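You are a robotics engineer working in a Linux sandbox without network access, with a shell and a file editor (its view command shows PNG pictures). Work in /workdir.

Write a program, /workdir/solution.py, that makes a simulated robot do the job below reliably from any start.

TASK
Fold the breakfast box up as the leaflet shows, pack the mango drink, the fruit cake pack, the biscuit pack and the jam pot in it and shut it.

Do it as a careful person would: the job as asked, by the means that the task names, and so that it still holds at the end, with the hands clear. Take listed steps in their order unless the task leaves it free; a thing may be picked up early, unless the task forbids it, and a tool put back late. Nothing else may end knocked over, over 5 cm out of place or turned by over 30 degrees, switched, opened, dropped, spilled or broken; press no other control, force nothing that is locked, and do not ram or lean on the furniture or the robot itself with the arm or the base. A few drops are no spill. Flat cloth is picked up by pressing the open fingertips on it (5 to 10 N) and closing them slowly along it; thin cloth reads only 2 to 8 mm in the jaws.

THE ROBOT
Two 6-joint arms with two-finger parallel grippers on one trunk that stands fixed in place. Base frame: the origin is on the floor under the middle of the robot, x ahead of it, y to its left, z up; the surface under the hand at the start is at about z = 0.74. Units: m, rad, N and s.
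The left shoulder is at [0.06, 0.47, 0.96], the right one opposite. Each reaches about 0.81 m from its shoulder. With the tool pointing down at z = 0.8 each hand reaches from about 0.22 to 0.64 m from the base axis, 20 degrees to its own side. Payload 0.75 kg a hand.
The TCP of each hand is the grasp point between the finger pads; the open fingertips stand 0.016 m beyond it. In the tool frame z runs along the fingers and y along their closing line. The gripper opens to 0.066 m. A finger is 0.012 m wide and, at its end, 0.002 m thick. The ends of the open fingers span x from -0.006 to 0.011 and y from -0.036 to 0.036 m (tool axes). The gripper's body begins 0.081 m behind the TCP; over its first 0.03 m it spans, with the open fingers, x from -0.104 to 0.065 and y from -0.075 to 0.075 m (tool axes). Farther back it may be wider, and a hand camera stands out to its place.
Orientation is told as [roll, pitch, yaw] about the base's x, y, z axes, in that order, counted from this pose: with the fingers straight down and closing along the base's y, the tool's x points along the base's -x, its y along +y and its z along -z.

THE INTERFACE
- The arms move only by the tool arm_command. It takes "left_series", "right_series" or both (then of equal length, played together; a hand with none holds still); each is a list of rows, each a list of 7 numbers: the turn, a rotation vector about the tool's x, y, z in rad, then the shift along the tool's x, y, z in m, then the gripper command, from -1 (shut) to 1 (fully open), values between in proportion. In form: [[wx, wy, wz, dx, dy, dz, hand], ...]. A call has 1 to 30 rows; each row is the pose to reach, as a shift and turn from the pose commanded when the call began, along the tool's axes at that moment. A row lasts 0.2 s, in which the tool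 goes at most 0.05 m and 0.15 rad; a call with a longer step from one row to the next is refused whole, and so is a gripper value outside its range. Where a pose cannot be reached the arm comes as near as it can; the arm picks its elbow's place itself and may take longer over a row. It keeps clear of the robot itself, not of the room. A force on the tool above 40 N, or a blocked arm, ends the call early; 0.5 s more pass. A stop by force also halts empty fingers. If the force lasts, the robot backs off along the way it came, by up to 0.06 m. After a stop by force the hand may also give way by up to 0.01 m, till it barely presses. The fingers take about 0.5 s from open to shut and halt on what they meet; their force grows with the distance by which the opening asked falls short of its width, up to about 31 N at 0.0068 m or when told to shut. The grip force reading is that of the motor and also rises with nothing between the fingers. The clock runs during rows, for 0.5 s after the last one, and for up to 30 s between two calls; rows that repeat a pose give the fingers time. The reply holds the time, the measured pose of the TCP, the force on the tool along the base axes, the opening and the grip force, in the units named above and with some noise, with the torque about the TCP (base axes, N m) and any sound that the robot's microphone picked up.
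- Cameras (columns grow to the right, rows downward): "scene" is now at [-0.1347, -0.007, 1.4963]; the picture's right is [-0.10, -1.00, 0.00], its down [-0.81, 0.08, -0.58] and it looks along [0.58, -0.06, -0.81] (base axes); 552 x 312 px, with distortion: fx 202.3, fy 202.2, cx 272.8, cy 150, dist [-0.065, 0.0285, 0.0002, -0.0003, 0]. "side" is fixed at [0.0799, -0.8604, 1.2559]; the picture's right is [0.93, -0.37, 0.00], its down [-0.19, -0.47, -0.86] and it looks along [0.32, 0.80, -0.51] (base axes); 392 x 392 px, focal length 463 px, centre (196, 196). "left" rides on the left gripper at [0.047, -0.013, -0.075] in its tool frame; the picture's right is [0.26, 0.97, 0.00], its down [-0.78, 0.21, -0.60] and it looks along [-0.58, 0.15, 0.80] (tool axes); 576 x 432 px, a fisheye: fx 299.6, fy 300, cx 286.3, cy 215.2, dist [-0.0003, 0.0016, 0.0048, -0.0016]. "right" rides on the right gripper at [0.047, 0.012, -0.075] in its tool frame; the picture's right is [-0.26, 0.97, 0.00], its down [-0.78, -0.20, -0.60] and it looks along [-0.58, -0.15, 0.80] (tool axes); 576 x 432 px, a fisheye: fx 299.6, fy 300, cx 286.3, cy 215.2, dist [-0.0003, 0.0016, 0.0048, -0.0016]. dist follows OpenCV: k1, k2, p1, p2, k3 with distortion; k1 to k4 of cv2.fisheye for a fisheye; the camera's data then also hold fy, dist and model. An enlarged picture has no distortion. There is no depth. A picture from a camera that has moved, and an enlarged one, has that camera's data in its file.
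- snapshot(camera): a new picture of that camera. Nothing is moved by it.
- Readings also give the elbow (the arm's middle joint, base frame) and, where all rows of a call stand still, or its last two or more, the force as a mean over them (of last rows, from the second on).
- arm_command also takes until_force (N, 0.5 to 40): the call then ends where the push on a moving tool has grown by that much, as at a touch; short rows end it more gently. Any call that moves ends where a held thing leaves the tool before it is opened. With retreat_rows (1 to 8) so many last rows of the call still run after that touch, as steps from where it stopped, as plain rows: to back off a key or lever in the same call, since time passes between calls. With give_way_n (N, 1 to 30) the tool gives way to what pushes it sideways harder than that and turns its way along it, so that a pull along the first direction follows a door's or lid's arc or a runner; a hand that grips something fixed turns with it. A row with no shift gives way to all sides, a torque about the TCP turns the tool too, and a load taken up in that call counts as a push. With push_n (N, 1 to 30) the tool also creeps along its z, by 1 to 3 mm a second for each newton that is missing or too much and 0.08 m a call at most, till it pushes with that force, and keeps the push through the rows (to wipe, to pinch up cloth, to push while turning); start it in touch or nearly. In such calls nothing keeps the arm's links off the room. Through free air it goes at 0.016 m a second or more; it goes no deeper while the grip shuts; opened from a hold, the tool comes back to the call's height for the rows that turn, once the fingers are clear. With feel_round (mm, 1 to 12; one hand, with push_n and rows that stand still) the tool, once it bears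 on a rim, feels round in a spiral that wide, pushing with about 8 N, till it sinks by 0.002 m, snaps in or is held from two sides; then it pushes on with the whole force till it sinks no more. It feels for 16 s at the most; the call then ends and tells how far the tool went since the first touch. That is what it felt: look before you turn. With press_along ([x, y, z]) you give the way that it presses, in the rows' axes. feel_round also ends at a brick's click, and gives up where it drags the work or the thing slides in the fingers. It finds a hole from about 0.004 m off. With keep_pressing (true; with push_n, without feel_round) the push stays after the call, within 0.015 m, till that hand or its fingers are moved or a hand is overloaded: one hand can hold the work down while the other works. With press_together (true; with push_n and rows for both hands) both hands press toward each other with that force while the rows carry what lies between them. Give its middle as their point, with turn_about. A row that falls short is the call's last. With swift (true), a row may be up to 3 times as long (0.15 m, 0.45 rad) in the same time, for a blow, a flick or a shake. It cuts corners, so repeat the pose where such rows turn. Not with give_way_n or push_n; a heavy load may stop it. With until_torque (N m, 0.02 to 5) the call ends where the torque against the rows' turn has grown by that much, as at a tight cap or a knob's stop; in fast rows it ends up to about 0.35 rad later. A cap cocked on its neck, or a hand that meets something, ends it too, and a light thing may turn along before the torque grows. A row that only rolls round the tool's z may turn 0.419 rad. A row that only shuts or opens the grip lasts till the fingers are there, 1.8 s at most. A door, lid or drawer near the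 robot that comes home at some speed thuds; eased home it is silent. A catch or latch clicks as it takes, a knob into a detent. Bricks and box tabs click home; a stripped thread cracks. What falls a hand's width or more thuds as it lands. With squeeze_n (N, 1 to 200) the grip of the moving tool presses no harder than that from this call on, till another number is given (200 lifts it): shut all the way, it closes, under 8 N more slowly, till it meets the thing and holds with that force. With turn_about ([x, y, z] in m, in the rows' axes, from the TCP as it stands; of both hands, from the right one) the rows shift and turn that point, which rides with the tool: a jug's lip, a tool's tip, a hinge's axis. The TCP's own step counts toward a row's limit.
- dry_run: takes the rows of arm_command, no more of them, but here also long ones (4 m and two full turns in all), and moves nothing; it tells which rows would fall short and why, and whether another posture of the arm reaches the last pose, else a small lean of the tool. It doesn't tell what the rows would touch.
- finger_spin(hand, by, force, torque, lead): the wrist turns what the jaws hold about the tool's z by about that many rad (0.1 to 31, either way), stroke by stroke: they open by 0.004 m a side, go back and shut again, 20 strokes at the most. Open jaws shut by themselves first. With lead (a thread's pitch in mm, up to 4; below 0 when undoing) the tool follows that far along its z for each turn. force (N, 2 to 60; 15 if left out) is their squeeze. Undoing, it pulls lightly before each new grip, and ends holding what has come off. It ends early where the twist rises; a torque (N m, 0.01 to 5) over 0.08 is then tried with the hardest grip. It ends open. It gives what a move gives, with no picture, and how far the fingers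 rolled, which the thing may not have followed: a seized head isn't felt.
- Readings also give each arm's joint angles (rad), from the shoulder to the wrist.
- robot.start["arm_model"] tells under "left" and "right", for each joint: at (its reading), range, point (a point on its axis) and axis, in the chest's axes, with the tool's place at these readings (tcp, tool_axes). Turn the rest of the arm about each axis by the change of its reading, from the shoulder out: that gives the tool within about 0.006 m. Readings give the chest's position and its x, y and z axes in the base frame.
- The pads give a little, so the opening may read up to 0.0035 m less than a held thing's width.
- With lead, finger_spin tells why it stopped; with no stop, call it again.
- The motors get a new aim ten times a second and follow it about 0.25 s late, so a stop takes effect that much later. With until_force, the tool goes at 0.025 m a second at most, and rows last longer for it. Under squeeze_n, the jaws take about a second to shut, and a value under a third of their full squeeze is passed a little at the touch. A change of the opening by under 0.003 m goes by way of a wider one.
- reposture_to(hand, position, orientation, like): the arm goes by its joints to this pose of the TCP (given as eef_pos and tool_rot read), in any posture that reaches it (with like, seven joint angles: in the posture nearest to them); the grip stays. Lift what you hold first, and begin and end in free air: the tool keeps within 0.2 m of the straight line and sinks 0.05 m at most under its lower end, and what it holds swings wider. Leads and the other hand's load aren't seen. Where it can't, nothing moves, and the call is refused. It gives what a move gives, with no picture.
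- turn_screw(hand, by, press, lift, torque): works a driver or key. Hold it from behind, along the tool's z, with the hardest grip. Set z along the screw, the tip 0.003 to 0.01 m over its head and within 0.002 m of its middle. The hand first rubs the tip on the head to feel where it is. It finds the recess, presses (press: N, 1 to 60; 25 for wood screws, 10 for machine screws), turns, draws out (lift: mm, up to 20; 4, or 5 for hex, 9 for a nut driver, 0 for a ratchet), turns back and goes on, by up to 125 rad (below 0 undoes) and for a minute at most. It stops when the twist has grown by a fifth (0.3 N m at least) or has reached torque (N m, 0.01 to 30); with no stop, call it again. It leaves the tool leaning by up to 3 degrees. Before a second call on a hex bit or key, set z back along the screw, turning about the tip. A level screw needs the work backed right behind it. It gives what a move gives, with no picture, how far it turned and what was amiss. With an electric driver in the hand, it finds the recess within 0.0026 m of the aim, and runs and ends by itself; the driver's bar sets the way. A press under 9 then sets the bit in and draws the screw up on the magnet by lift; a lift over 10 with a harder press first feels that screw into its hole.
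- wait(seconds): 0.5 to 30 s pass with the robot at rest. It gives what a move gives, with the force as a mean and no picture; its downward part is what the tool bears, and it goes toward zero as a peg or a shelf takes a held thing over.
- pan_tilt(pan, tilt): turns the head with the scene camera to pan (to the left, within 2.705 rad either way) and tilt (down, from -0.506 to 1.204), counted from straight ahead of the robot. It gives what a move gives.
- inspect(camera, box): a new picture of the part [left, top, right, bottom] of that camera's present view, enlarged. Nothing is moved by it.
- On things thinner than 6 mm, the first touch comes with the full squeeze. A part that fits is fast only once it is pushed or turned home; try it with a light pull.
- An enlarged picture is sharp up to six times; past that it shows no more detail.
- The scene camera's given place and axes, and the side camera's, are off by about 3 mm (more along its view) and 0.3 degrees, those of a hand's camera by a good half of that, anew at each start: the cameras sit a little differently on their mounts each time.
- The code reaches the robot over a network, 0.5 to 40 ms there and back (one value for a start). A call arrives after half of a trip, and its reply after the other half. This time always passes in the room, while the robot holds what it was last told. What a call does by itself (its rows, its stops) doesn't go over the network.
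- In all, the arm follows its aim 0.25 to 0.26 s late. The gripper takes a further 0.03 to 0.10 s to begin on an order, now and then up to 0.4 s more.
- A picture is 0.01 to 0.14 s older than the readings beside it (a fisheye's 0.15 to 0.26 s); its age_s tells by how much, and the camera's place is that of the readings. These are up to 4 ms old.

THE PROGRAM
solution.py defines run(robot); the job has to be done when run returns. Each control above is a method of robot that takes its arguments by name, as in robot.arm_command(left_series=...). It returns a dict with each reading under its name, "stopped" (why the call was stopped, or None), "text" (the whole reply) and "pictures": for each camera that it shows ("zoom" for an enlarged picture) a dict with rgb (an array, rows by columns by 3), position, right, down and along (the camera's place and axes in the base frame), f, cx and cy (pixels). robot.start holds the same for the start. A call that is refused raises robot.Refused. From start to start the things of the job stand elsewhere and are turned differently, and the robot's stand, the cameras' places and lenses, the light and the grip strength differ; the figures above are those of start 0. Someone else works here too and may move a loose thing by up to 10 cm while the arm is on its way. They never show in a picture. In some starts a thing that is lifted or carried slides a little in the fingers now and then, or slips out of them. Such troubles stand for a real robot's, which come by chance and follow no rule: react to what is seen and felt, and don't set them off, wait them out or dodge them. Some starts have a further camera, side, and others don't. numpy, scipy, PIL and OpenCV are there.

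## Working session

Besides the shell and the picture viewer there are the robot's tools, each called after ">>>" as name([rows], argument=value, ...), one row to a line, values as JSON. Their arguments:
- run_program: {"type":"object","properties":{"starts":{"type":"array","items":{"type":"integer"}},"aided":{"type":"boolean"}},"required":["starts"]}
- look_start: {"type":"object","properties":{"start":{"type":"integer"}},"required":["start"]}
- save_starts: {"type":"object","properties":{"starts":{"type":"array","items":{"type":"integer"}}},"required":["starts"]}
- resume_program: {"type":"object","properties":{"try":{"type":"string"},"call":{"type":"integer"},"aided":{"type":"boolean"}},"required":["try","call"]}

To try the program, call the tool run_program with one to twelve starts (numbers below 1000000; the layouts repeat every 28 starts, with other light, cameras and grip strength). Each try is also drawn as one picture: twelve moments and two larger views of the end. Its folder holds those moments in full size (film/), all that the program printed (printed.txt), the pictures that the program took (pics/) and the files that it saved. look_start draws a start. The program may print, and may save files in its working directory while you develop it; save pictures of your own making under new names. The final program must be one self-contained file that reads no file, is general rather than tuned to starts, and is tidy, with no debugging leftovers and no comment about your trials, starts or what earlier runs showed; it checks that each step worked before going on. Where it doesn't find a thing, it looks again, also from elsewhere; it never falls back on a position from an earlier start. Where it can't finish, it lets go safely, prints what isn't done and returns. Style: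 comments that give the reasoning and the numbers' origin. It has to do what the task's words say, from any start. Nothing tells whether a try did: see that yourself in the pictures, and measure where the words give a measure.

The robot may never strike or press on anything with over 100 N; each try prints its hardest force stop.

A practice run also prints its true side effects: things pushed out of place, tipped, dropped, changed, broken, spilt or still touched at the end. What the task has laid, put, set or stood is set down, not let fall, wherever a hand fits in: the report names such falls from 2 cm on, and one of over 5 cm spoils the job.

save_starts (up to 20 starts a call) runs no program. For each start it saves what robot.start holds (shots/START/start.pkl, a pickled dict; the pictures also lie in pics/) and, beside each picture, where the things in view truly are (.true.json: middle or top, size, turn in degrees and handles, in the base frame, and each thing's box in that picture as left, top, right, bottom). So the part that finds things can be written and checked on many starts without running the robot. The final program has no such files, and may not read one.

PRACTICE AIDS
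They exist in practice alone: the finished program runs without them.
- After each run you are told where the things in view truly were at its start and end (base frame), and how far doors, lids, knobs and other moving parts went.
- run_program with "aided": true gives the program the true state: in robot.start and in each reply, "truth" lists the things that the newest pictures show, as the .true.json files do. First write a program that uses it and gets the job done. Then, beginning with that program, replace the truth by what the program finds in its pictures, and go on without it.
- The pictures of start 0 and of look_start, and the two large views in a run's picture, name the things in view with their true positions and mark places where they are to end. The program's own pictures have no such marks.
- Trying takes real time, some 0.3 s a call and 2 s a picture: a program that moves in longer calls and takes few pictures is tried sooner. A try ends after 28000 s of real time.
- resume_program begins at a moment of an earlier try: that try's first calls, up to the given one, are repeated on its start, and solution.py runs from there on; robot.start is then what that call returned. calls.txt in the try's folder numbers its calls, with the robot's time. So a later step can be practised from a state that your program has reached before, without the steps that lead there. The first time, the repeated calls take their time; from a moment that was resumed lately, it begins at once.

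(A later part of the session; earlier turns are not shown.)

```bash
cd /workdir && ls && wc -l src/*.py && cat mk.sh && cat dev/e13.py && cat dev/e14.py
```

```text
dev
keep
last.sh
mk.sh
pics
runs
shots
solution.py
src
start0
  225 src/a_motion.py
   84 src/b_box.py
  167 src/c_sight.py
   87 src/d_items.py
  148 src/e_job.py
  284 src/f_fold.py
  157 src/g_lid.py
  201 src/h_pack.py
   63 src/i_job.py
 1416 total
#!/bin/bash
cd /workdir; cat src/*.py dev/harness.py dev/ex.py "$@" > solution.py
def experiment(robot):
    j=Job(robot); j.work(); j.box_view(); mark(j,'shut')
def experiment(robot):
    j=restore(Job,robot,'053_start6','shut'); j.box.angles.update(back=50,lid=50,flap=60); j.tries=1; j.let_go(); j.find_box(); j.attempt(j.shut_lid,limit=2); mark(j,'shut')
```

```bash
cd /workdir && cat src/g_lid.py src/i_job.py
```

```text
class LidFolder(Folder):
    def grip_wall(self):
        arm = self.fore
        self.travel({arm: [self.on_wall(90, 44)], self.rear: self.parked(self.rear)}, height=self.headroom())
        if self.astray:
            self.reset()
        self.locate(arm, creases=['back'])
        self.move({arm: [self.on_wall(20, 44), self.on_wall()]}, hold=3)
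        self.expect_card(arm, 'front wall')

    def release_wall(self):
        self.move({self.fore: [self.on_wall(z, 44) for z in (20, 20, 20, 90)]})

    def carry(self, x, y, turned, tilt=0):
        self.box.pose[:] = self.place(x, y, turned)
        self.move({self.fore: [self.on_wall(tilt=tilt)]}, step=0.015, swing=0.06, hold=1, carrying=True)

    def raise_lid(self):
        arm = self.rear

        def leading(tilt, back, gap=0, out=0):
            T, pivot = spin(X, tilt), np.array([0, -93, 0])
            R = hand(0, 0, 90 - tilt - back)
            return self.at(pivot + T @ (self.box.folded('lid', (0, 302 + out, CARD / 2), back=back) - pivot), R, gap)

        self.grip_wall()
        self.travel({arm: [self.free(arm, 0.37, 0.42, 0.97, 180, 0, 40)]})
        self.move({self.fore: [self.on_wall(tilt=12)]}, swing=0.06)
        self.carry(0.4, -0.02, -12, tilt=28)
        self.move({arm: [leading(27, -2, OPEN, 85)]})
        self.move({arm: [leading(27, -2, gap) for gap in (OPEN, OPEN, 45, 25, 10, 0)]}, step=0.02, hold=2)
        self.expect_card(arm, 'lid')
        states = (22, 8), (16, 20), (8, 36), (0, 52), (0, 66), (0, 80), (0, 93)
        self.move({self.fore: [self.on_wall(tilt=tilt) for tilt, _ in states], arm: [leading(*state) for state in states]},
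                  step=0.02, swing=0.06, hold=5)
        self.say(arm, 'upright')
        self.move({arm: [leading(0, back) for back in (78, 63, 48)] + [leading(0, 48, 45), leading(0, 40, 45), leading(0, 33, 45, 80)]})
        self.box.angles.update(back=26)

    def present(self, ahead):
        """Holds the box by its front wall where the rear hand can work on the lid."""
        if self.tries:
            self.grip_wall()
        self.carry(ahead, -0.01, -10)
        self.locate(creases=['back'])

    def clamping(self, name, spot, heading, tilt, gap=0, out=0, **angles):
        """The fingertips on either side of a spot of the lid's panels; upright: the hand's axes when these stand up."""
        origin, *ends = self.box.folded(name, np.r_[np.zeros((1, 3)), np.eye(3)] + (*spot, CARD / 2), **angles)
        R = (ends - origin).T @ spin(X, -90) @ hand(heading, tilt)
        return self.at(origin - out * R[:, 2], R, gap)

    def catch(self, name, spot, heading, tilt, back):
        """Comes down round the end of the sloping lid, leads it up to the angle back and grips it."""
        arm, box = self.rear, self.box
        R = hand(heading, 0, 14)

        def under(angle, beyond=0, up=0):
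            point = box.folded(name, (*spot, 0), back=angle) + beyond * Y - up * R[:, 2]
            return self.at(point, R, OPEN, hand(heading).T @ Y * OPEN / 2)

        self.travel({arm: [under(11.5, 42, 110), under(11.5, 42)]}, height=self.headroom())
        self.move({arm: [under(angle) for angle in (11.5, 20, 32, 44, back - 8)]
                   + [self.clamping(name, spot, heading, tilt, gap, back=back) for gap in (OPEN, 45, 25, 10, 0)]}, step=0.02, hold=2)
        self.expect_card(arm, name)

    def fold_wing(self, side):
        s, name, arm = SIDES[side], side + ' wing', self.rear
        grip = name, (124 * s, 281), 90 + 90 * s, 26 * s
        ahead, back = {'near': (0.432, 68), 'far': (0.39, 58)}[side]

        def bent(angle, gap=0, out=0):
            return self.clamping(*grip, gap, out, **{'back': back, name: angle})

        self.present(ahead)
        self.catch(*grip, back)
        self.move({arm: [bent(angle) for angle in range(8, 159, 15)]}, swing=0.135, hold=25)
        self.say(arm, 'over')
        self.move({arm: [bent(angle) for angle in (136, 114, 92)] + [bent(92, 30)] * 3 + [bent(92, 30, 50)] * 2}, swing=0.135)
        self.box.angles.update({name: 88, 'back': 26})
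        self.confirm(self.locate(creases=['back']), f'the {name} still stands out', **{name: 0})

    def fold_flap(self):
        arm = self.rear
        grip = 'flap', (0, 328), 0, 0

        def bent(back, angle, gap=0, out=0):
            return self.clamping(*grip, gap, out, back=back, flap=angle)

        self.present(0.39)
        self.catch(*grip, 70)
        self.move({arm: [bent(*state) for state in ((60, 25), (47, 50), (34, 72), (22, 92), (14, 110))]}, step=0.02, hold=8)
        self.say(arm, 'over')
        self.move({arm: [bent(26, 64)] + [bent(26, 64, 30)] * 3 + [bent(26, 64, 30, 60)] * 2}, step=0.02)
        self.box.angles.update(back=24, flap=60)
        self.confirm(self.locate(creases=['back']), 'the flap still stands out', flap=0)

    def set_out(self):
        if self.tries:
            self.grip_wall()
        self.carry(*PLACES['packing'])
        self.release_wall()

    def shut_lid(self):
        fore, rear, box = self.fore, self.rear, self.box

        def behind(y, z, gap=OPEN, lean=36, push=(0, 0, 0)):
            return self.at((0, y, z), hand(0, 0, lean), gap, (0, gap / 2 + 2, 0), push)

        def on_lid(angle, force=2):
            point, normal = box.underside('lid', (0, 142.7 + 57), back=90, lid=angle)
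            return behind(*point[1:], push=normal * force)

        def before(y, z, force=0):
            return self.at((0, y, z), hand(0, 0, -40), 0, (0, -2, 0), Y * force)

        def on_flap(lid, flap, force=0, away=0):
            point, normal = box.underside('flap', (0, 315.6 + 22), back=90, lid=lid, flap=flap)
            return before(*(point - away * normal)[1:], force)

        self.travel({fore: [before(-115, 28)], rear: [behind(345, 22, 0)]}, height=self.headroom())
        self.locate(creases=['back', 'lid'])
        self.move({fore: [before(-94, 28)]}, step=0.01)
        self.move({rear: [behind(91.5 + r * np.cos(np.radians(a)), r * np.sin(np.radians(a)), OPEN * (a > 40)) for a, r in (
            (6, 212), (15, 203), (28, 198), (42, 192), (56, 180), (70, 155), (82, 125))] + [on_lid(0)]}, step=0.02)
        self.say(rear, 'upright')
        for angles in ((12, 24, 36), (44, 52), (61, 68)):
            self.move({rear: [on_lid(angle) for angle in angles]}, step=0.006, hold=1)
            self.say(rear, (angles, round(1000 * float(np.linalg.norm(rear.aim[0] - rear.tip)))))
            if np.linalg.norm(rear.aim[0] - rear.tip) > 0.013:
                raise Failed('a wing sits on a side wall')
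        for lid in (68, 64, 60):
            self.move({fore: [before(-135, 60), on_flap(lid, 30, away=15)], rear: [on_lid(lid)]}, step=0.02)
            self.move({fore: [on_flap(lid, *state) for state in ((45, 0), (62, 0), (84, 3), (108, 7))]}, step=0.009, hold=1)
            self.say(fore, 'flap in')
            self.move({fore: [on_flap(80, 102, 7)], rear: [on_lid(81, 5)]}, step=0.006, hold=1)
            self.say(fore, 'entered')
            if self.where(fore)[2] < 64:
                break
        else:
            raise Failed('the flap sits on the front wall')
        self.move({fore: [before(-100, 70), before(-100, 115)]})
        self.say(fore, 'left')
        self.move({fore: [self.at((0, -62, z), hand(0, 0, -20), push=-force * UP) for z, force in ((110, 0), (80, 0), (54, 2))],
                   rear: [on_lid(81, 5)] * 2 + [on_lid(88)]}, step=0.012, hold=3)
        self.say(fore, 'down')
        self.move({arm: [self.raised(arm, 130)] for arm in self.arms})
        box.angles.update(back=90, lid=90, flap=90)
        self.park()
        self.call('wait', seconds=3)
        # From the head a lid that has sprung up is seen edge on, so both hands look as well.
        self.move({arm: [self.at((0, 260 * self.way(arm), 90), hand(90 * self.way(arm)))] for arm in self.arms}, hold=2)
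        views = self.locate(*self.arms)
        for otherwise in ({'lid': 50, 'back': 50}, {'lid': 75}, {'flap': 10}, {'near wing': 30}, {'far wing': 30}):
            self.confirm(views, 'the lid is not shut', **otherwise)


class Job(Packer):
    done = 0

    def in_the_way(self, item):
        """Whether the sliding blank or the folding hands would meet this item."""
        box, outline = self.box, item.outline()[:, :2]
        x, y = (outline * [1, box.mirror]).T
        rim = box.local(np.concatenate(box.rims()[::2]))[::3]
        swept = np.concatenate([box.point(rim, pose) for pose in np.linspace(box.pose, self.place(*PLACES['far']), 6)])
        return (((x < 0.56) & (-0.375 < y) & (y < 0.295)).any()
                or np.linalg.norm(swept[:, None, :2] - outline, axis=2).min() < 0.025)

    def lay_bys(self, item):
        """Free places beside the work, on the item's own side, the nearest first."""
        side = np.sign(item.pose[1])
        ys = np.arange(0.37 if side == self.box.mirror else 0.43, 0.53, 0.03)

        def merit(pose):
            room = min(np.linalg.norm(self.obstacles(item)[:, :2] - pose[:2], axis=1).min(), 0.085)
            return room - 0.05 * np.linalg.norm(pose[:2] - item.pose[:2])

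        poses = [np.array([x, side * y, 0]) for x in np.arange(0.4, 0.57, 0.04) for y in ys]
        return sorted(poses, key=merit, reverse=True)[:2]

    def set_aside(self, item):
        if self.tries:
            self.survey(self.items)
        if self.in_the_way(item):
            self.convey(item, self.lay_bys(item))

    def let_go(self):
        """Stops pushing, opens the fingers a little, draws them out along themselves and parks the hands."""
        paths = {}
        for arm in self.arms:
            tip, R, gap = arm.tip, arm.aim[1], min(arm.opening + 0.02, OPEN / 1000)
            paths[arm] = [(tip, R, arm.gap), (tip, R, gap), (tip, R, gap), (tip - 0.04 * R[:, 2], R, gap)]
        self.move(paths, step=0.015, squeeze_n=200)
        self.park()

    def attempt(self, step, *args, limit=6):
        for self.tries in range(limit):
            try:
                if self.tries:
                    self.let_go()
                    self.find_box()
                return step(*args)
            except Failed as failure:
                if self.tries == limit - 1:
                    raise
                print(f'Trying again: {failure}.')

    def work(self):
        steps = [(self.calibrate,), (self.take_stock,), *((self.set_aside, item) for item in self.items)]
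        steps += [(step, side) for side in ('far', 'near') for step in (self.fold_side, self.fold_ears)]
        steps += [(self.fold_front,), (self.roll_front,), (self.raise_lid,), (self.fold_wing, 'near'),
                  (self.fold_wing, 'far'), (self.fold_flap,), (self.set_out,), (self.take_stock,)]
        steps += [*((self.stow, item) for item in self.items), (self.shut_lid,)]
        while self.done < len(steps):
            self.attempt(*steps[self.done])
            self.done += 1
            self.mark(f'{steps[self.done - 1][0].__name__}{self.done}')
```

```bash
cd /workdir && cat src/a_motion.py src/b_box.py src/e_job.py
```

```text
import re

import numpy as np
import cv2
from scipy.optimize import least_squares
from scipy.spatial.transform import Rotation as Rot

DOWN = np.diag([-1.0, 1.0, -1.0])
UP = np.array([0.0, 0.0, 1.0])
JOINTS = [0, 1, 3, 4, 5, 6]
TIP = np.array([0.002, 0.0, 0.016])
UPPER, BEND, FORE, HAND = np.hypot(0.3, 0.05955), np.arctan2(0.05955, 0.3), 0.3, 0.2
Q_LOW = np.array([-2.9, -1.7, 0.5, -2.9, 0.25, -2.9])
Q_HIGH = np.array([2.9, 1.12, 2.95, 2.9, 2.08, 2.9])
STIFF = np.array([250.0, 265.0, 227.0, 78.0, 70.0, 10.0])


def unit(v):
    v = np.asarray(v, float)
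    return v / np.linalg.norm(v)


def turn(axis, angle):
    x, y, z = axis
    k = np.array([[0, -z, y], [z, 0, -x], [-y, x, 0]], float)
    return np.eye(3) + np.sin(angle) * k + (1 - np.cos(angle)) * k @ k


def rotvec(R):
    return Rot.from_matrix(R).as_rotvec()


def rotmat(w):
    return Rot.from_rotvec(w).as_matrix()


def tilted(along):
    """The least turn that takes straight down to this direction."""
    axis = np.cross(-UP, unit(along))
    return rotmat(axis / np.sinc(np.arccos(np.clip(-unit(along)[2], -1, 1)) / np.pi))


class Failed(Exception):
    pass


class OutOfReach(Failed):
    pass


class Arm:
    def __init__(self, name, reply):
        self.name = name
        self.side = 1 if name == 'left' else -1
        self.shoulder = np.array([0.06, 0.47 * self.side, 0.96])
        self.offset = np.zeros(6)
        self.read(reply)
        self.cmd = self.fk(self.q - np.eye(6)[1] * 0.012)
        self.aim_q = self.q.copy()
        self.slack = np.zeros(6)
        self.push = np.zeros(3)
        self.gap = 0.066
        self.aim = (self.p + self.R @ TIP, self.R)

    def read(self, reply):
        n = self.name
        self.q = self.ik(np.array(reply[n + '_eef_pos']),
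                         Rot.from_euler('xyz', reply[n + '_tool_rot']).as_matrix() @ DOWN)
        self.p, self.R = self.fk(self.q + self.offset)
        self.force = np.array(reply[n + '_contact_force'])
        self.opening = reply[n + '_finger_gap']
        self.tip = self.p + self.R @ TIP

    def fk(self, q):
        s = -self.side
        A = turn(UP, s * q[0])
        reach = UPPER * np.sin(q[1] + BEND) + FORE * np.sin(q[1] + q[2])
        rise = UPPER * np.cos(q[1] + BEND) + FORE * np.cos(q[1] + q[2])
        R = A @ turn((0, 1, 0), q[1] + q[2]) @ turn(UP, s * q[3]) @ turn((0, 1, 0), q[4]) @ turn(UP, s * q[5])
        return self.shoulder + A @ [reach, 0, rise] + HAND * R[:, 2], R

    def ik(self, p, R):
        s = -self.side
        w = p - HAND * R[:, 2] - self.shoulder
        heading, d = np.arctan2(w[1], w[0]), np.linalg.norm(w)
        elbow = np.arccos(np.clip((d * d - UPPER ** 2 - FORE ** 2) / (2 * UPPER * FORE), -1, 1))
        lean = np.arccos(w[2] / d) - np.arctan2(FORE * np.sin(elbow), UPPER + FORE * np.cos(elbow))
        W = (turn(UP, heading) @ turn((0, 1, 0), lean + elbow)).T @ R
        return np.array([s * heading, lean - BEND, elbow + BEND, s * np.arctan2(W[1, 2], W[0, 2]),
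                         np.arccos(np.clip(W[2, 2], -1, 1)), s * np.arctan2(W[2, 1], -W[2, 0])])

    def jacobian(self, q):
        p, R = self.fk(q)
        moved = [self.fk(q + d) for d in np.eye(6) * 1e-6]
        return np.array([np.r_[p2 - p + (R2 - R) @ TIP, rotvec(R2 @ R.T)] for p2, R2 in moved]).T / 1e-6

    def lead(self, q):
        a, b = UPPER * np.sin(q[1] + BEND), FORE * np.sin(q[1] + q[2])
        sag = np.array([0, 68 * a + 52 * b - 5, 16 - 52 * a - 28 * b, 0, 34 * a + 11 * b - 9, 0])
        band = np.array([3, 9 + 26 * a + 20 * b, 7, 3, 4.5, 3])
        return (band * self.slack - sag) / 1000

    def halt(self, forget):
        """After a stop the robot aims at where the arm is."""
        self.slack = np.zeros(6)
        self.cmd = self.fk(self.q + self.lead(self.q))
        if forget:
            self.aim, self.aim_q, self.push = (self.tip, self.R), self.q, np.zeros(3)

    def joints_for(self, tip, R):
        return self.ik(tip - R @ TIP, R) - self.offset

    def turning(self, start, end, shares):
        """Tool axes between two poses: the fingers swing the short way, and roll the way that the wrist can."""
        rolls = []
        for tip, R in (start, end):
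            outward = tip - self.shoulder
            x, y, _ = tilted(R[:, 2]).T @ R[:, 0]
            bearing = np.arctan2(outward[1], outward[0])
            rolls.append(bearing + (np.arctan2(y, x) - bearing) % (2 * np.pi) - np.pi)
        return [tilted(start[1][:, 2] * (1 - u) + end[1][:, 2] * u) @ turn(UP, rolls[0] * (1 - u) + rolls[1] * u) @ DOWN
                for u in shares]

    def margin(self, tip, R):
        q = self.joints_for(tip, R)
        return min((q - Q_LOW).min(), (Q_HIGH - q).min())


class Body:
    clicks = 0

    def __init__(self, robot):
        self.robot = robot
        self.reply = robot.start
        self.arms = [Arm(n, robot.start) for n in ('left', 'right')]
        self.left, self.right = self.arms
        self.astray = True

    def call(self, name, **args):
        try:
            self.reply = getattr(self.robot, name)(**args)
        except self.robot.Refused as refusal:
            for arm in self.arms:
                arm.halt(forget=True)
            self.astray = name != 'reposture_to'
            raise Failed(f'the robot refuses: {refusal}') from None
        self.clicks += str(self.reply.get('heard')).count('click')
        for arm in self.arms:
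            arm.read(self.reply)
        return self.reply

    def reset(self):
        """Rows count from the robot's last command, which it does not tell; a move by the joints fixes it exactly."""
        for arm in self.arms:
            p, R = arm.cmd
            self.call('reposture_to', hand=arm.name, position=p.tolist(), like=np.insert(arm.ik(p, R), 2, 0).tolist(),
                      orientation=Rot.from_matrix(R @ DOWN).as_euler('xyz').tolist())
        self.astray = False

    def move(self, paths, step=0.035, swing=0.11, hold=0, carrying=False, **options):
        """paths: {arm: [(tip, R, gap[, push]), ...]}"""
        rows = {arm: [] for arm in paths}
        last = {arm: (*arm.aim, arm.gap, arm.push) for arm in paths}
        for k in range(max(map(len, paths.values()))):
            goal = {arm: (*path[min(k, len(path) - 1)], np.zeros(3))[:4] for arm, path in paths.items()}
            n = 1
            for arm, (p, R, _, push) in goal.items():
                p0, R0, _, push0 = last[arm]
                ramp = np.linalg.norm(push - push0) / 10
                n = max(n, np.linalg.norm(p - p0) / step + ramp, np.linalg.norm(rotvec(R0.T @ R)) / swing + ramp)
            n = int(np.ceil(n - 1e-6))
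            for arm, (p, R, gap, push) in goal.items():
                p0, R0, _, push0 = last[arm]
                w = rotvec(R0.T @ R)
                rows[arm] += [(p0 + (p - p0) * u, R0 @ rotmat(w * u), gap, push0 + (push - push0) * u)
                              for u in np.arange(1, n + 1) / n]
            last = goal
        for arm in rows:
            rows[arm] += rows[arm][-1:] * hold
            for p, R, *_ in rows[arm]:
                if arm.margin(p, R) < 0:
                    raise Failed(f'the {arm.name} hand cannot reach {p.round(3)} {arm.joints_for(p, R)}')
        orders = []
        for row in zip(*rows.values()):
            orders.append({arm: (*arm.cmd, arm.gap) for arm in self.arms})
            for arm, (tip, R, gap, push) in zip(rows, row):
                q = arm.joints_for(tip, R)
                arm.slack = np.clip(arm.slack + (q - arm.aim_q) / 0.001, -1, 1)
                arm.aim, arm.aim_q, arm.gap, arm.push = (tip, R), q, gap, push
                orders[-1][arm] = *arm.fk(q + arm.lead(q) + arm.jacobian(q)[:3].T @ push / STIFF), gap
        moving = list(rows)
        while orders:
            done = self.send(moving, orders, options)
            stopped = self.reply['stopped'] or next((key for key in self.reply if 'out of reach' in key), None)
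            if stopped:
                moving, self.astray = self.arms, True
                harmless = 'left the tool' in stopped and not carrying
                for arm in self.arms:
                    arm.halt(forget=not harmless)
                if not harmless:
                    raise (OutOfReach if 'out of reach' in stopped else Failed)(stopped.split(';')[0])
                row = re.search(r'row (\d+)', stopped)
                done = done[:int(row.group(1))] if row else done
                orders = orders[min(done[-1], len(orders) - 1):]
            else:
                orders = orders[done[-1] + 1:]
        return self.reply

    def send(self, arms, orders, options):
        """Plays as many of the orders as fit one call; returns which order each of its rows belongs to."""
        series, belongs = {arm: [] for arm in arms}, []
        origin = {arm: arm.cmd for arm in arms}
        for k, order in enumerate(orders):
            steps = {arm: (order[arm][0] - arm.cmd[0], rotvec(arm.cmd[1].T @ order[arm][1])) for arm in arms}
            n = 1 + int(max(max(np.linalg.norm(shift) / 0.048, np.linalg.norm(w) / 0.135) for shift, w in steps.values()))
            if belongs and len(belongs) + n > 20:
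                break
            belongs += [k] * n
            for arm, (shift, w) in steps.items():
                (p0, R0), (p, R), grip = origin[arm], arm.cmd, float(np.clip(order[arm][2] / 0.033 - 1, -1, 1))
                series[arm] += [[*rotvec(R0.T @ R @ rotmat(w * u)).tolist(), *(R0.T @ (p + shift * u - p0)).tolist(), grip]
                                for u in np.arange(1, n + 1) / n]
                arm.cmd = order[arm][:2]
        self.call('arm_command', **{arm.name + '_series': rows for arm, rows in series.items()}, **options)
        return belongs


TABLE = 0.74
CARD = 3.0


def whole(half):
    return half + [(-x, y) for x, y in half[::-1]]


def mirrored(outline, sx, sy=1):
    return [(sx * x, sy * y) for x, y in outline]


# name: parent, a point of the crease, the way from the crease to the free edge, outline
PANELS = {
    'base': (None, (0, 0), (0, 1), whole([(96.5, -91.5), (96.5, 91.5)])),
    'front': ('base', (0, -91.5), (0, -1), whole([(96.5, -142.5), (96.5, -91.5)])),
    'top': ('front', (0, -142.5), (0, -1), whole([(92.5, -149.5), (92.5, -142.5)])),
    'inner': ('top', (0, -149.5), (0, -1),
              whole([(35, -197), (37, -199.7), (69, -199.7), (71, -197), (90, -197), (92.5, -149.5)])),
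    'back': ('base', (0, 91.5), (0, 1), whole([(96.5, 91.5), (96.5, 142.7)])),
    'lid': ('back', (0, 142.7), (0, 1), whole([(92, 142.7), (92, 315.6)])),
    'flap': ('lid', (0, 315.6), (0, 1), whole([(86, 315.6), (75, 356)])),
}
EAR = [(98.5, 88), (145, 88), (145, 127), (134, 146), (98.5, 146)]
WING = [(92, 148), (99, 150), (108, 155.5), (117, 165), (134, 194), (134, 290), (92, 306)]
SIDES = {'near': 1, 'far': -1}
for _name, _s in SIDES.items():
    PANELS[_name + ' side'] = ('base', (96.5 * _s, 0), (_s, 0),
                               mirrored([(96.5, -88), (146.5, -88), (146.5, 88), (96.5, 88)], _s))
    PANELS[_name + ' back ear'] = (_name + ' side', (0, 88), (0, 1), mirrored(EAR, _s))
    PANELS[_name + ' front ear'] = (_name + ' side', (0, -88), (0, -1), mirrored(EAR, _s, -1))
    PANELS[_name + ' wing'] = ('lid', (92 * _s, 0), (_s, 0), mirrored(WING, _s))


def dotted(outline, pitch=7.0):
    """The corners of an outline and points between them; also which are no corners."""
    points, plain = [], []
    for a, b in zip(outline, outline[1:] + outline[:1]):
        n = int(np.hypot(b[0] - a[0], b[1] - a[1]) / pitch) + 1
        points += list(np.linspace(a, b, n, endpoint=False))
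        plain += [False] + [True] * (n - 1)
    return np.array(points), np.array(plain)


RIMS = {name: dotted(panel[3]) for name, panel in PANELS.items()}


class Box:
    def __init__(self):
        self.pose = np.zeros(3)
        self.angles = dict.fromkeys(PANELS, 0.0)
        self.mirror = 1

    def axes(self):
        return turn(UP, self.pose[2]) * [self.mirror, 1, 1]

    def point(self, mm, pose=None):
        x, y, yaw = self.pose if pose is None else pose
        return np.multiply(mm, [self.mirror, 1, 1]) @ turn(UP, yaw).T / 1000 + [x, y, TABLE]

    def local(self, point):
        return (np.asarray(point) - [*self.pose[:2], TABLE]) @ self.axes() * 1000

    def folded(self, name, mm, **angles):
        """Where a point of the flat blank is with the creases as they are, or as given."""
        p = np.asarray(mm, float)
        while name != 'base':
            parent, (x, y), (u, v), _ = PANELS[name]
            crease = np.array([x, y, CARD / 2])
            p = (p - crease) @ turn((v, -u, 0), np.radians(angles.get(name, self.angles[name]))).T + crease
            name = parent
        return p

    def underside(self, name, spot, **angles):
        """A spot on the face of a panel that lay on the table, and the way into the card there."""
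        point, above = self.folded(name, [(*spot, 0), (*spot, 1)], **angles)
        return point, above - point

    def rims(self, **angles):
        """The outline of each face of each panel, in the base frame."""
        return [self.point(self.folded(name, np.c_[points, np.full(len(points), z)], **angles))
                for name, (points, _) in RIMS.items() for z in (0, CARD)]


def hand(heading, lean_x=0.0, lean_y=0.0):
    """Tool axes: fingers down, the camera's side toward heading, the wrist leant toward x and y (all in degrees)."""
    c, s = np.cos(np.radians(heading)), np.sin(np.radians(heading))
    return rotmat(np.radians([-lean_y, lean_x, 0])) @ np.array([[c, s, 0], [s, -c, 0], [0, 0, -1]])


OPEN = 66.0
SCENE_SPREAD = [0.003, 0.003, 0.005, 0.005, 0.005, 0.005]
MOUNT_SPREAD = [0.0017, 0.0017, 0.0025, 0.003, 0.003, 0.003]
JOINT_SPREAD = [0.012, 0.008, 0.012, 0.025, 0.03, 0.05]
PLAY_SPREAD = [0.0006, 0.0006, 0.0006, 0.002, 0.002, 0.002]


def loose(values, spreads):
    return [(values, k, spread) for k, spread in enumerate(spreads)]


class Bench(Body):
    def __init__(self, robot):
        super().__init__(robot)
        self.box = Box()
        self.items = breakfast()
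        self.mounts = {name: np.zeros(6) for name in ('scene', 'left', 'right')}
        self.scene = None
        self.tries = 0
        self.fore, self.rear = self.arms

    def free(self, arm, x, y, z, heading=180, lean_x=0, lean_y=0, gap=OPEN):
        """A waypoint in the base frame, given for the left arm and mirrored for the right one."""
        s = arm.side
        return np.array([x, y * s, z]), hand(heading * s, lean_x, lean_y * s), gap / 1000

    def at(self, mm, R, gap=0.0, spot=(0, 0, 0), push=(0, 0, 0)):
        """A waypoint in the box's frame for a spot of the hand (tool axes, from between the fingertips)."""
        B = self.box.axes()
        return self.box.point(mm - R @ spot), B @ R * [1, self.box.mirror, 1], gap / 1000, B @ push

    def where(self, arm, spot=(0, 0, 0)):
        return self.box.local(arm.tip + arm.R @ np.multiply(spot, [1, self.box.mirror, 1]) / 1000)

    def above(self, arm, waypoint, z):
        """The waypoint raised to z mm over the table, or as near to that as the arm gets."""
        tip, R, gap = waypoint[:3]
        rises = np.arange(TABLE + z / 1000 - tip[2], 0, -0.005)
        return tip + next((rise for rise in rises if arm.margin(tip + rise * UP, R) > 0), 0) * UP, R, gap

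    def raised(self, arm, z):
        return self.above(arm, (*arm.aim, arm.gap), z)

    def travel(self, goals, height=90):
        """Up, across and down to each hand's first waypoint, then on through its others."""
        paths = {}
        for arm, path in goals.items():
            start, (end, R, gap) = self.raised(arm, height), self.above(arm, path[0], height)
            q0, q1 = arm.joints_for(*start[:2]), arm.joints_for(end, R)
            across = [(start[0] + (end - start[0]) * u, arm.fk(q0 + (q1 - q0) * u + arm.offset)[1], gap)
                      for u in (0.25, 0.5, 0.75, 1)]
            paths[arm] = [start] + across + path
        self.move(paths)

    def headroom(self):
        return max(90, (np.concatenate(self.box.rims())[:, 2].max() - TABLE) * 1000 + 30)

    def parked(self, arm):
        return [self.free(arm, 0.36, 0.45, 0.93)]

    def park(self):
        self.travel({arm: self.parked(arm) for arm in self.arms}, height=self.headroom())
        if self.astray:
            self.reset()

    def hand_view(self, arm):
        return View(self.robot.snapshot(camera=arm.name)['pictures'][arm.name], self.mounts[arm.name], arm)

    def head_view(self, points):
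        uv = self.scene.project(points)
        limit = np.array(self.scene.shape[::-1]) - 1.0
        frame = np.r_[np.clip(uv.min(0) - 8, 0, limit - 20), np.clip(uv.max(0) + 8, 20, limit)]
        return View(self.robot.inspect(camera='scene', box=frame.tolist())['pictures']['zoom'], self.mounts['scene'])

    def box_view(self):
        return self.head_view(np.concatenate(self.box.rims()))

    def look_around(self):
        self.scene = View(self.robot.snapshot(camera='scene')['pictures']['scene'], self.mounts['scene'])
        return self.scene

    def box_unknowns(self):
        return loose(self.box.pose, (0.03, 0.03, 0.15))

    def find_box(self):
        """Searches the whole table, and again with the head turned if the box does not show."""
        for pan in (0.0, 0.35, -0.35):
            self.call('pan_tilt', pan=pan, tilt=0.95)
            self.call('wait', seconds=0.5)
            self.box.pose[:2] = 0.4, 0
            if search_box(self.box, self.look_around(), np.radians(np.arange(0, 360, 6))) > 0.5:
                fit(self.box, [self.scene], self.box_unknowns(), (6, 4, 3))
                return
        raise Failed('the box is not to be seen')

    def calibrate(self):
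        self.park()
        self.find_box()
        views = [self.box_view()]
        for pose in ((0.47, 0.25, 0.87, 110, 15, 0), (0.42, 0.17, 0.85, 90, 0, 20), (0.34, 0.19, 0.86, 100, -8, -12),
                     (0.33, 0.14, 0.85, 175, -12, 5), (0.43, 0.15, 0.87, 235, 5, 12)):
            self.move({arm: [self.free(arm, *pose)] for arm in self.arms}, hold=2)
            views += [self.hand_view(arm) for arm in self.arms]
        views.append(self.box_view())
        unknowns = self.box_unknowns() + loose(self.mounts['scene'], SCENE_SPREAD)
        for arm in self.arms:
            unknowns += loose(arm.offset, JOINT_SPREAD) + loose(self.mounts[arm.name], MOUNT_SPREAD)
        for view in views[1:-1]:
            unknowns += loose(view.play, PLAY_SPREAD)
        count, error = fit(self.box, views, unknowns, (45, 45, 30, 20, 12, 8, 6, 5, 5))
        self.note('calibrated', (count, round(error, 2)))
        for arm in self.arms:
            arm.read(self.reply)
            p, R = arm.fk(arm.aim_q + arm.offset)
            arm.aim = p + R @ TIP, R
        if count < 900 or error > 0.4:
            raise Failed('the cameras do not agree on where the blank lies')
        self.box.mirror = -1 if np.cos(self.box.pose[2]) > 0 else 1
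        self.fore, self.rear = self.arms[::self.box.mirror]

    def locate(self, *arms, creases=()):
        views = [self.box_view()] + [self.hand_view(arm) for arm in arms]
        unknowns = self.box_unknowns()
        fit(self.box, views[:1], unknowns, (20, 12, 8))
        unknowns += [(self.box.angles, name, 15.0) for name in creases]
        if arms:
            unknowns += loose(views[0].play, [0.002] * 2 + [0.001] * 3 + [0.01])
        count, _ = fit(self.box, views, unknowns, (20, 12, 8, 5, 5))
        self.note('located', (count, round(float(views[0].bare(self.box)), 3)))
        if count < 30 or views[0].bare(self.box) > 0.08:
            raise Failed('the box is not where it was')
        return views

    def confirm(self, views, complaint, **otherwise):
        """Fails if there is card where the box would have it only with the other angles."""
        card, area = sum(view.doubt(self.box, otherwise) for view in views)
        self.note('doubt', (otherwise, round(card), round(area)))
        if card > 0.4 * area + 30:
            self.box.angles.update(otherwise)
            raise Failed(complaint)
```

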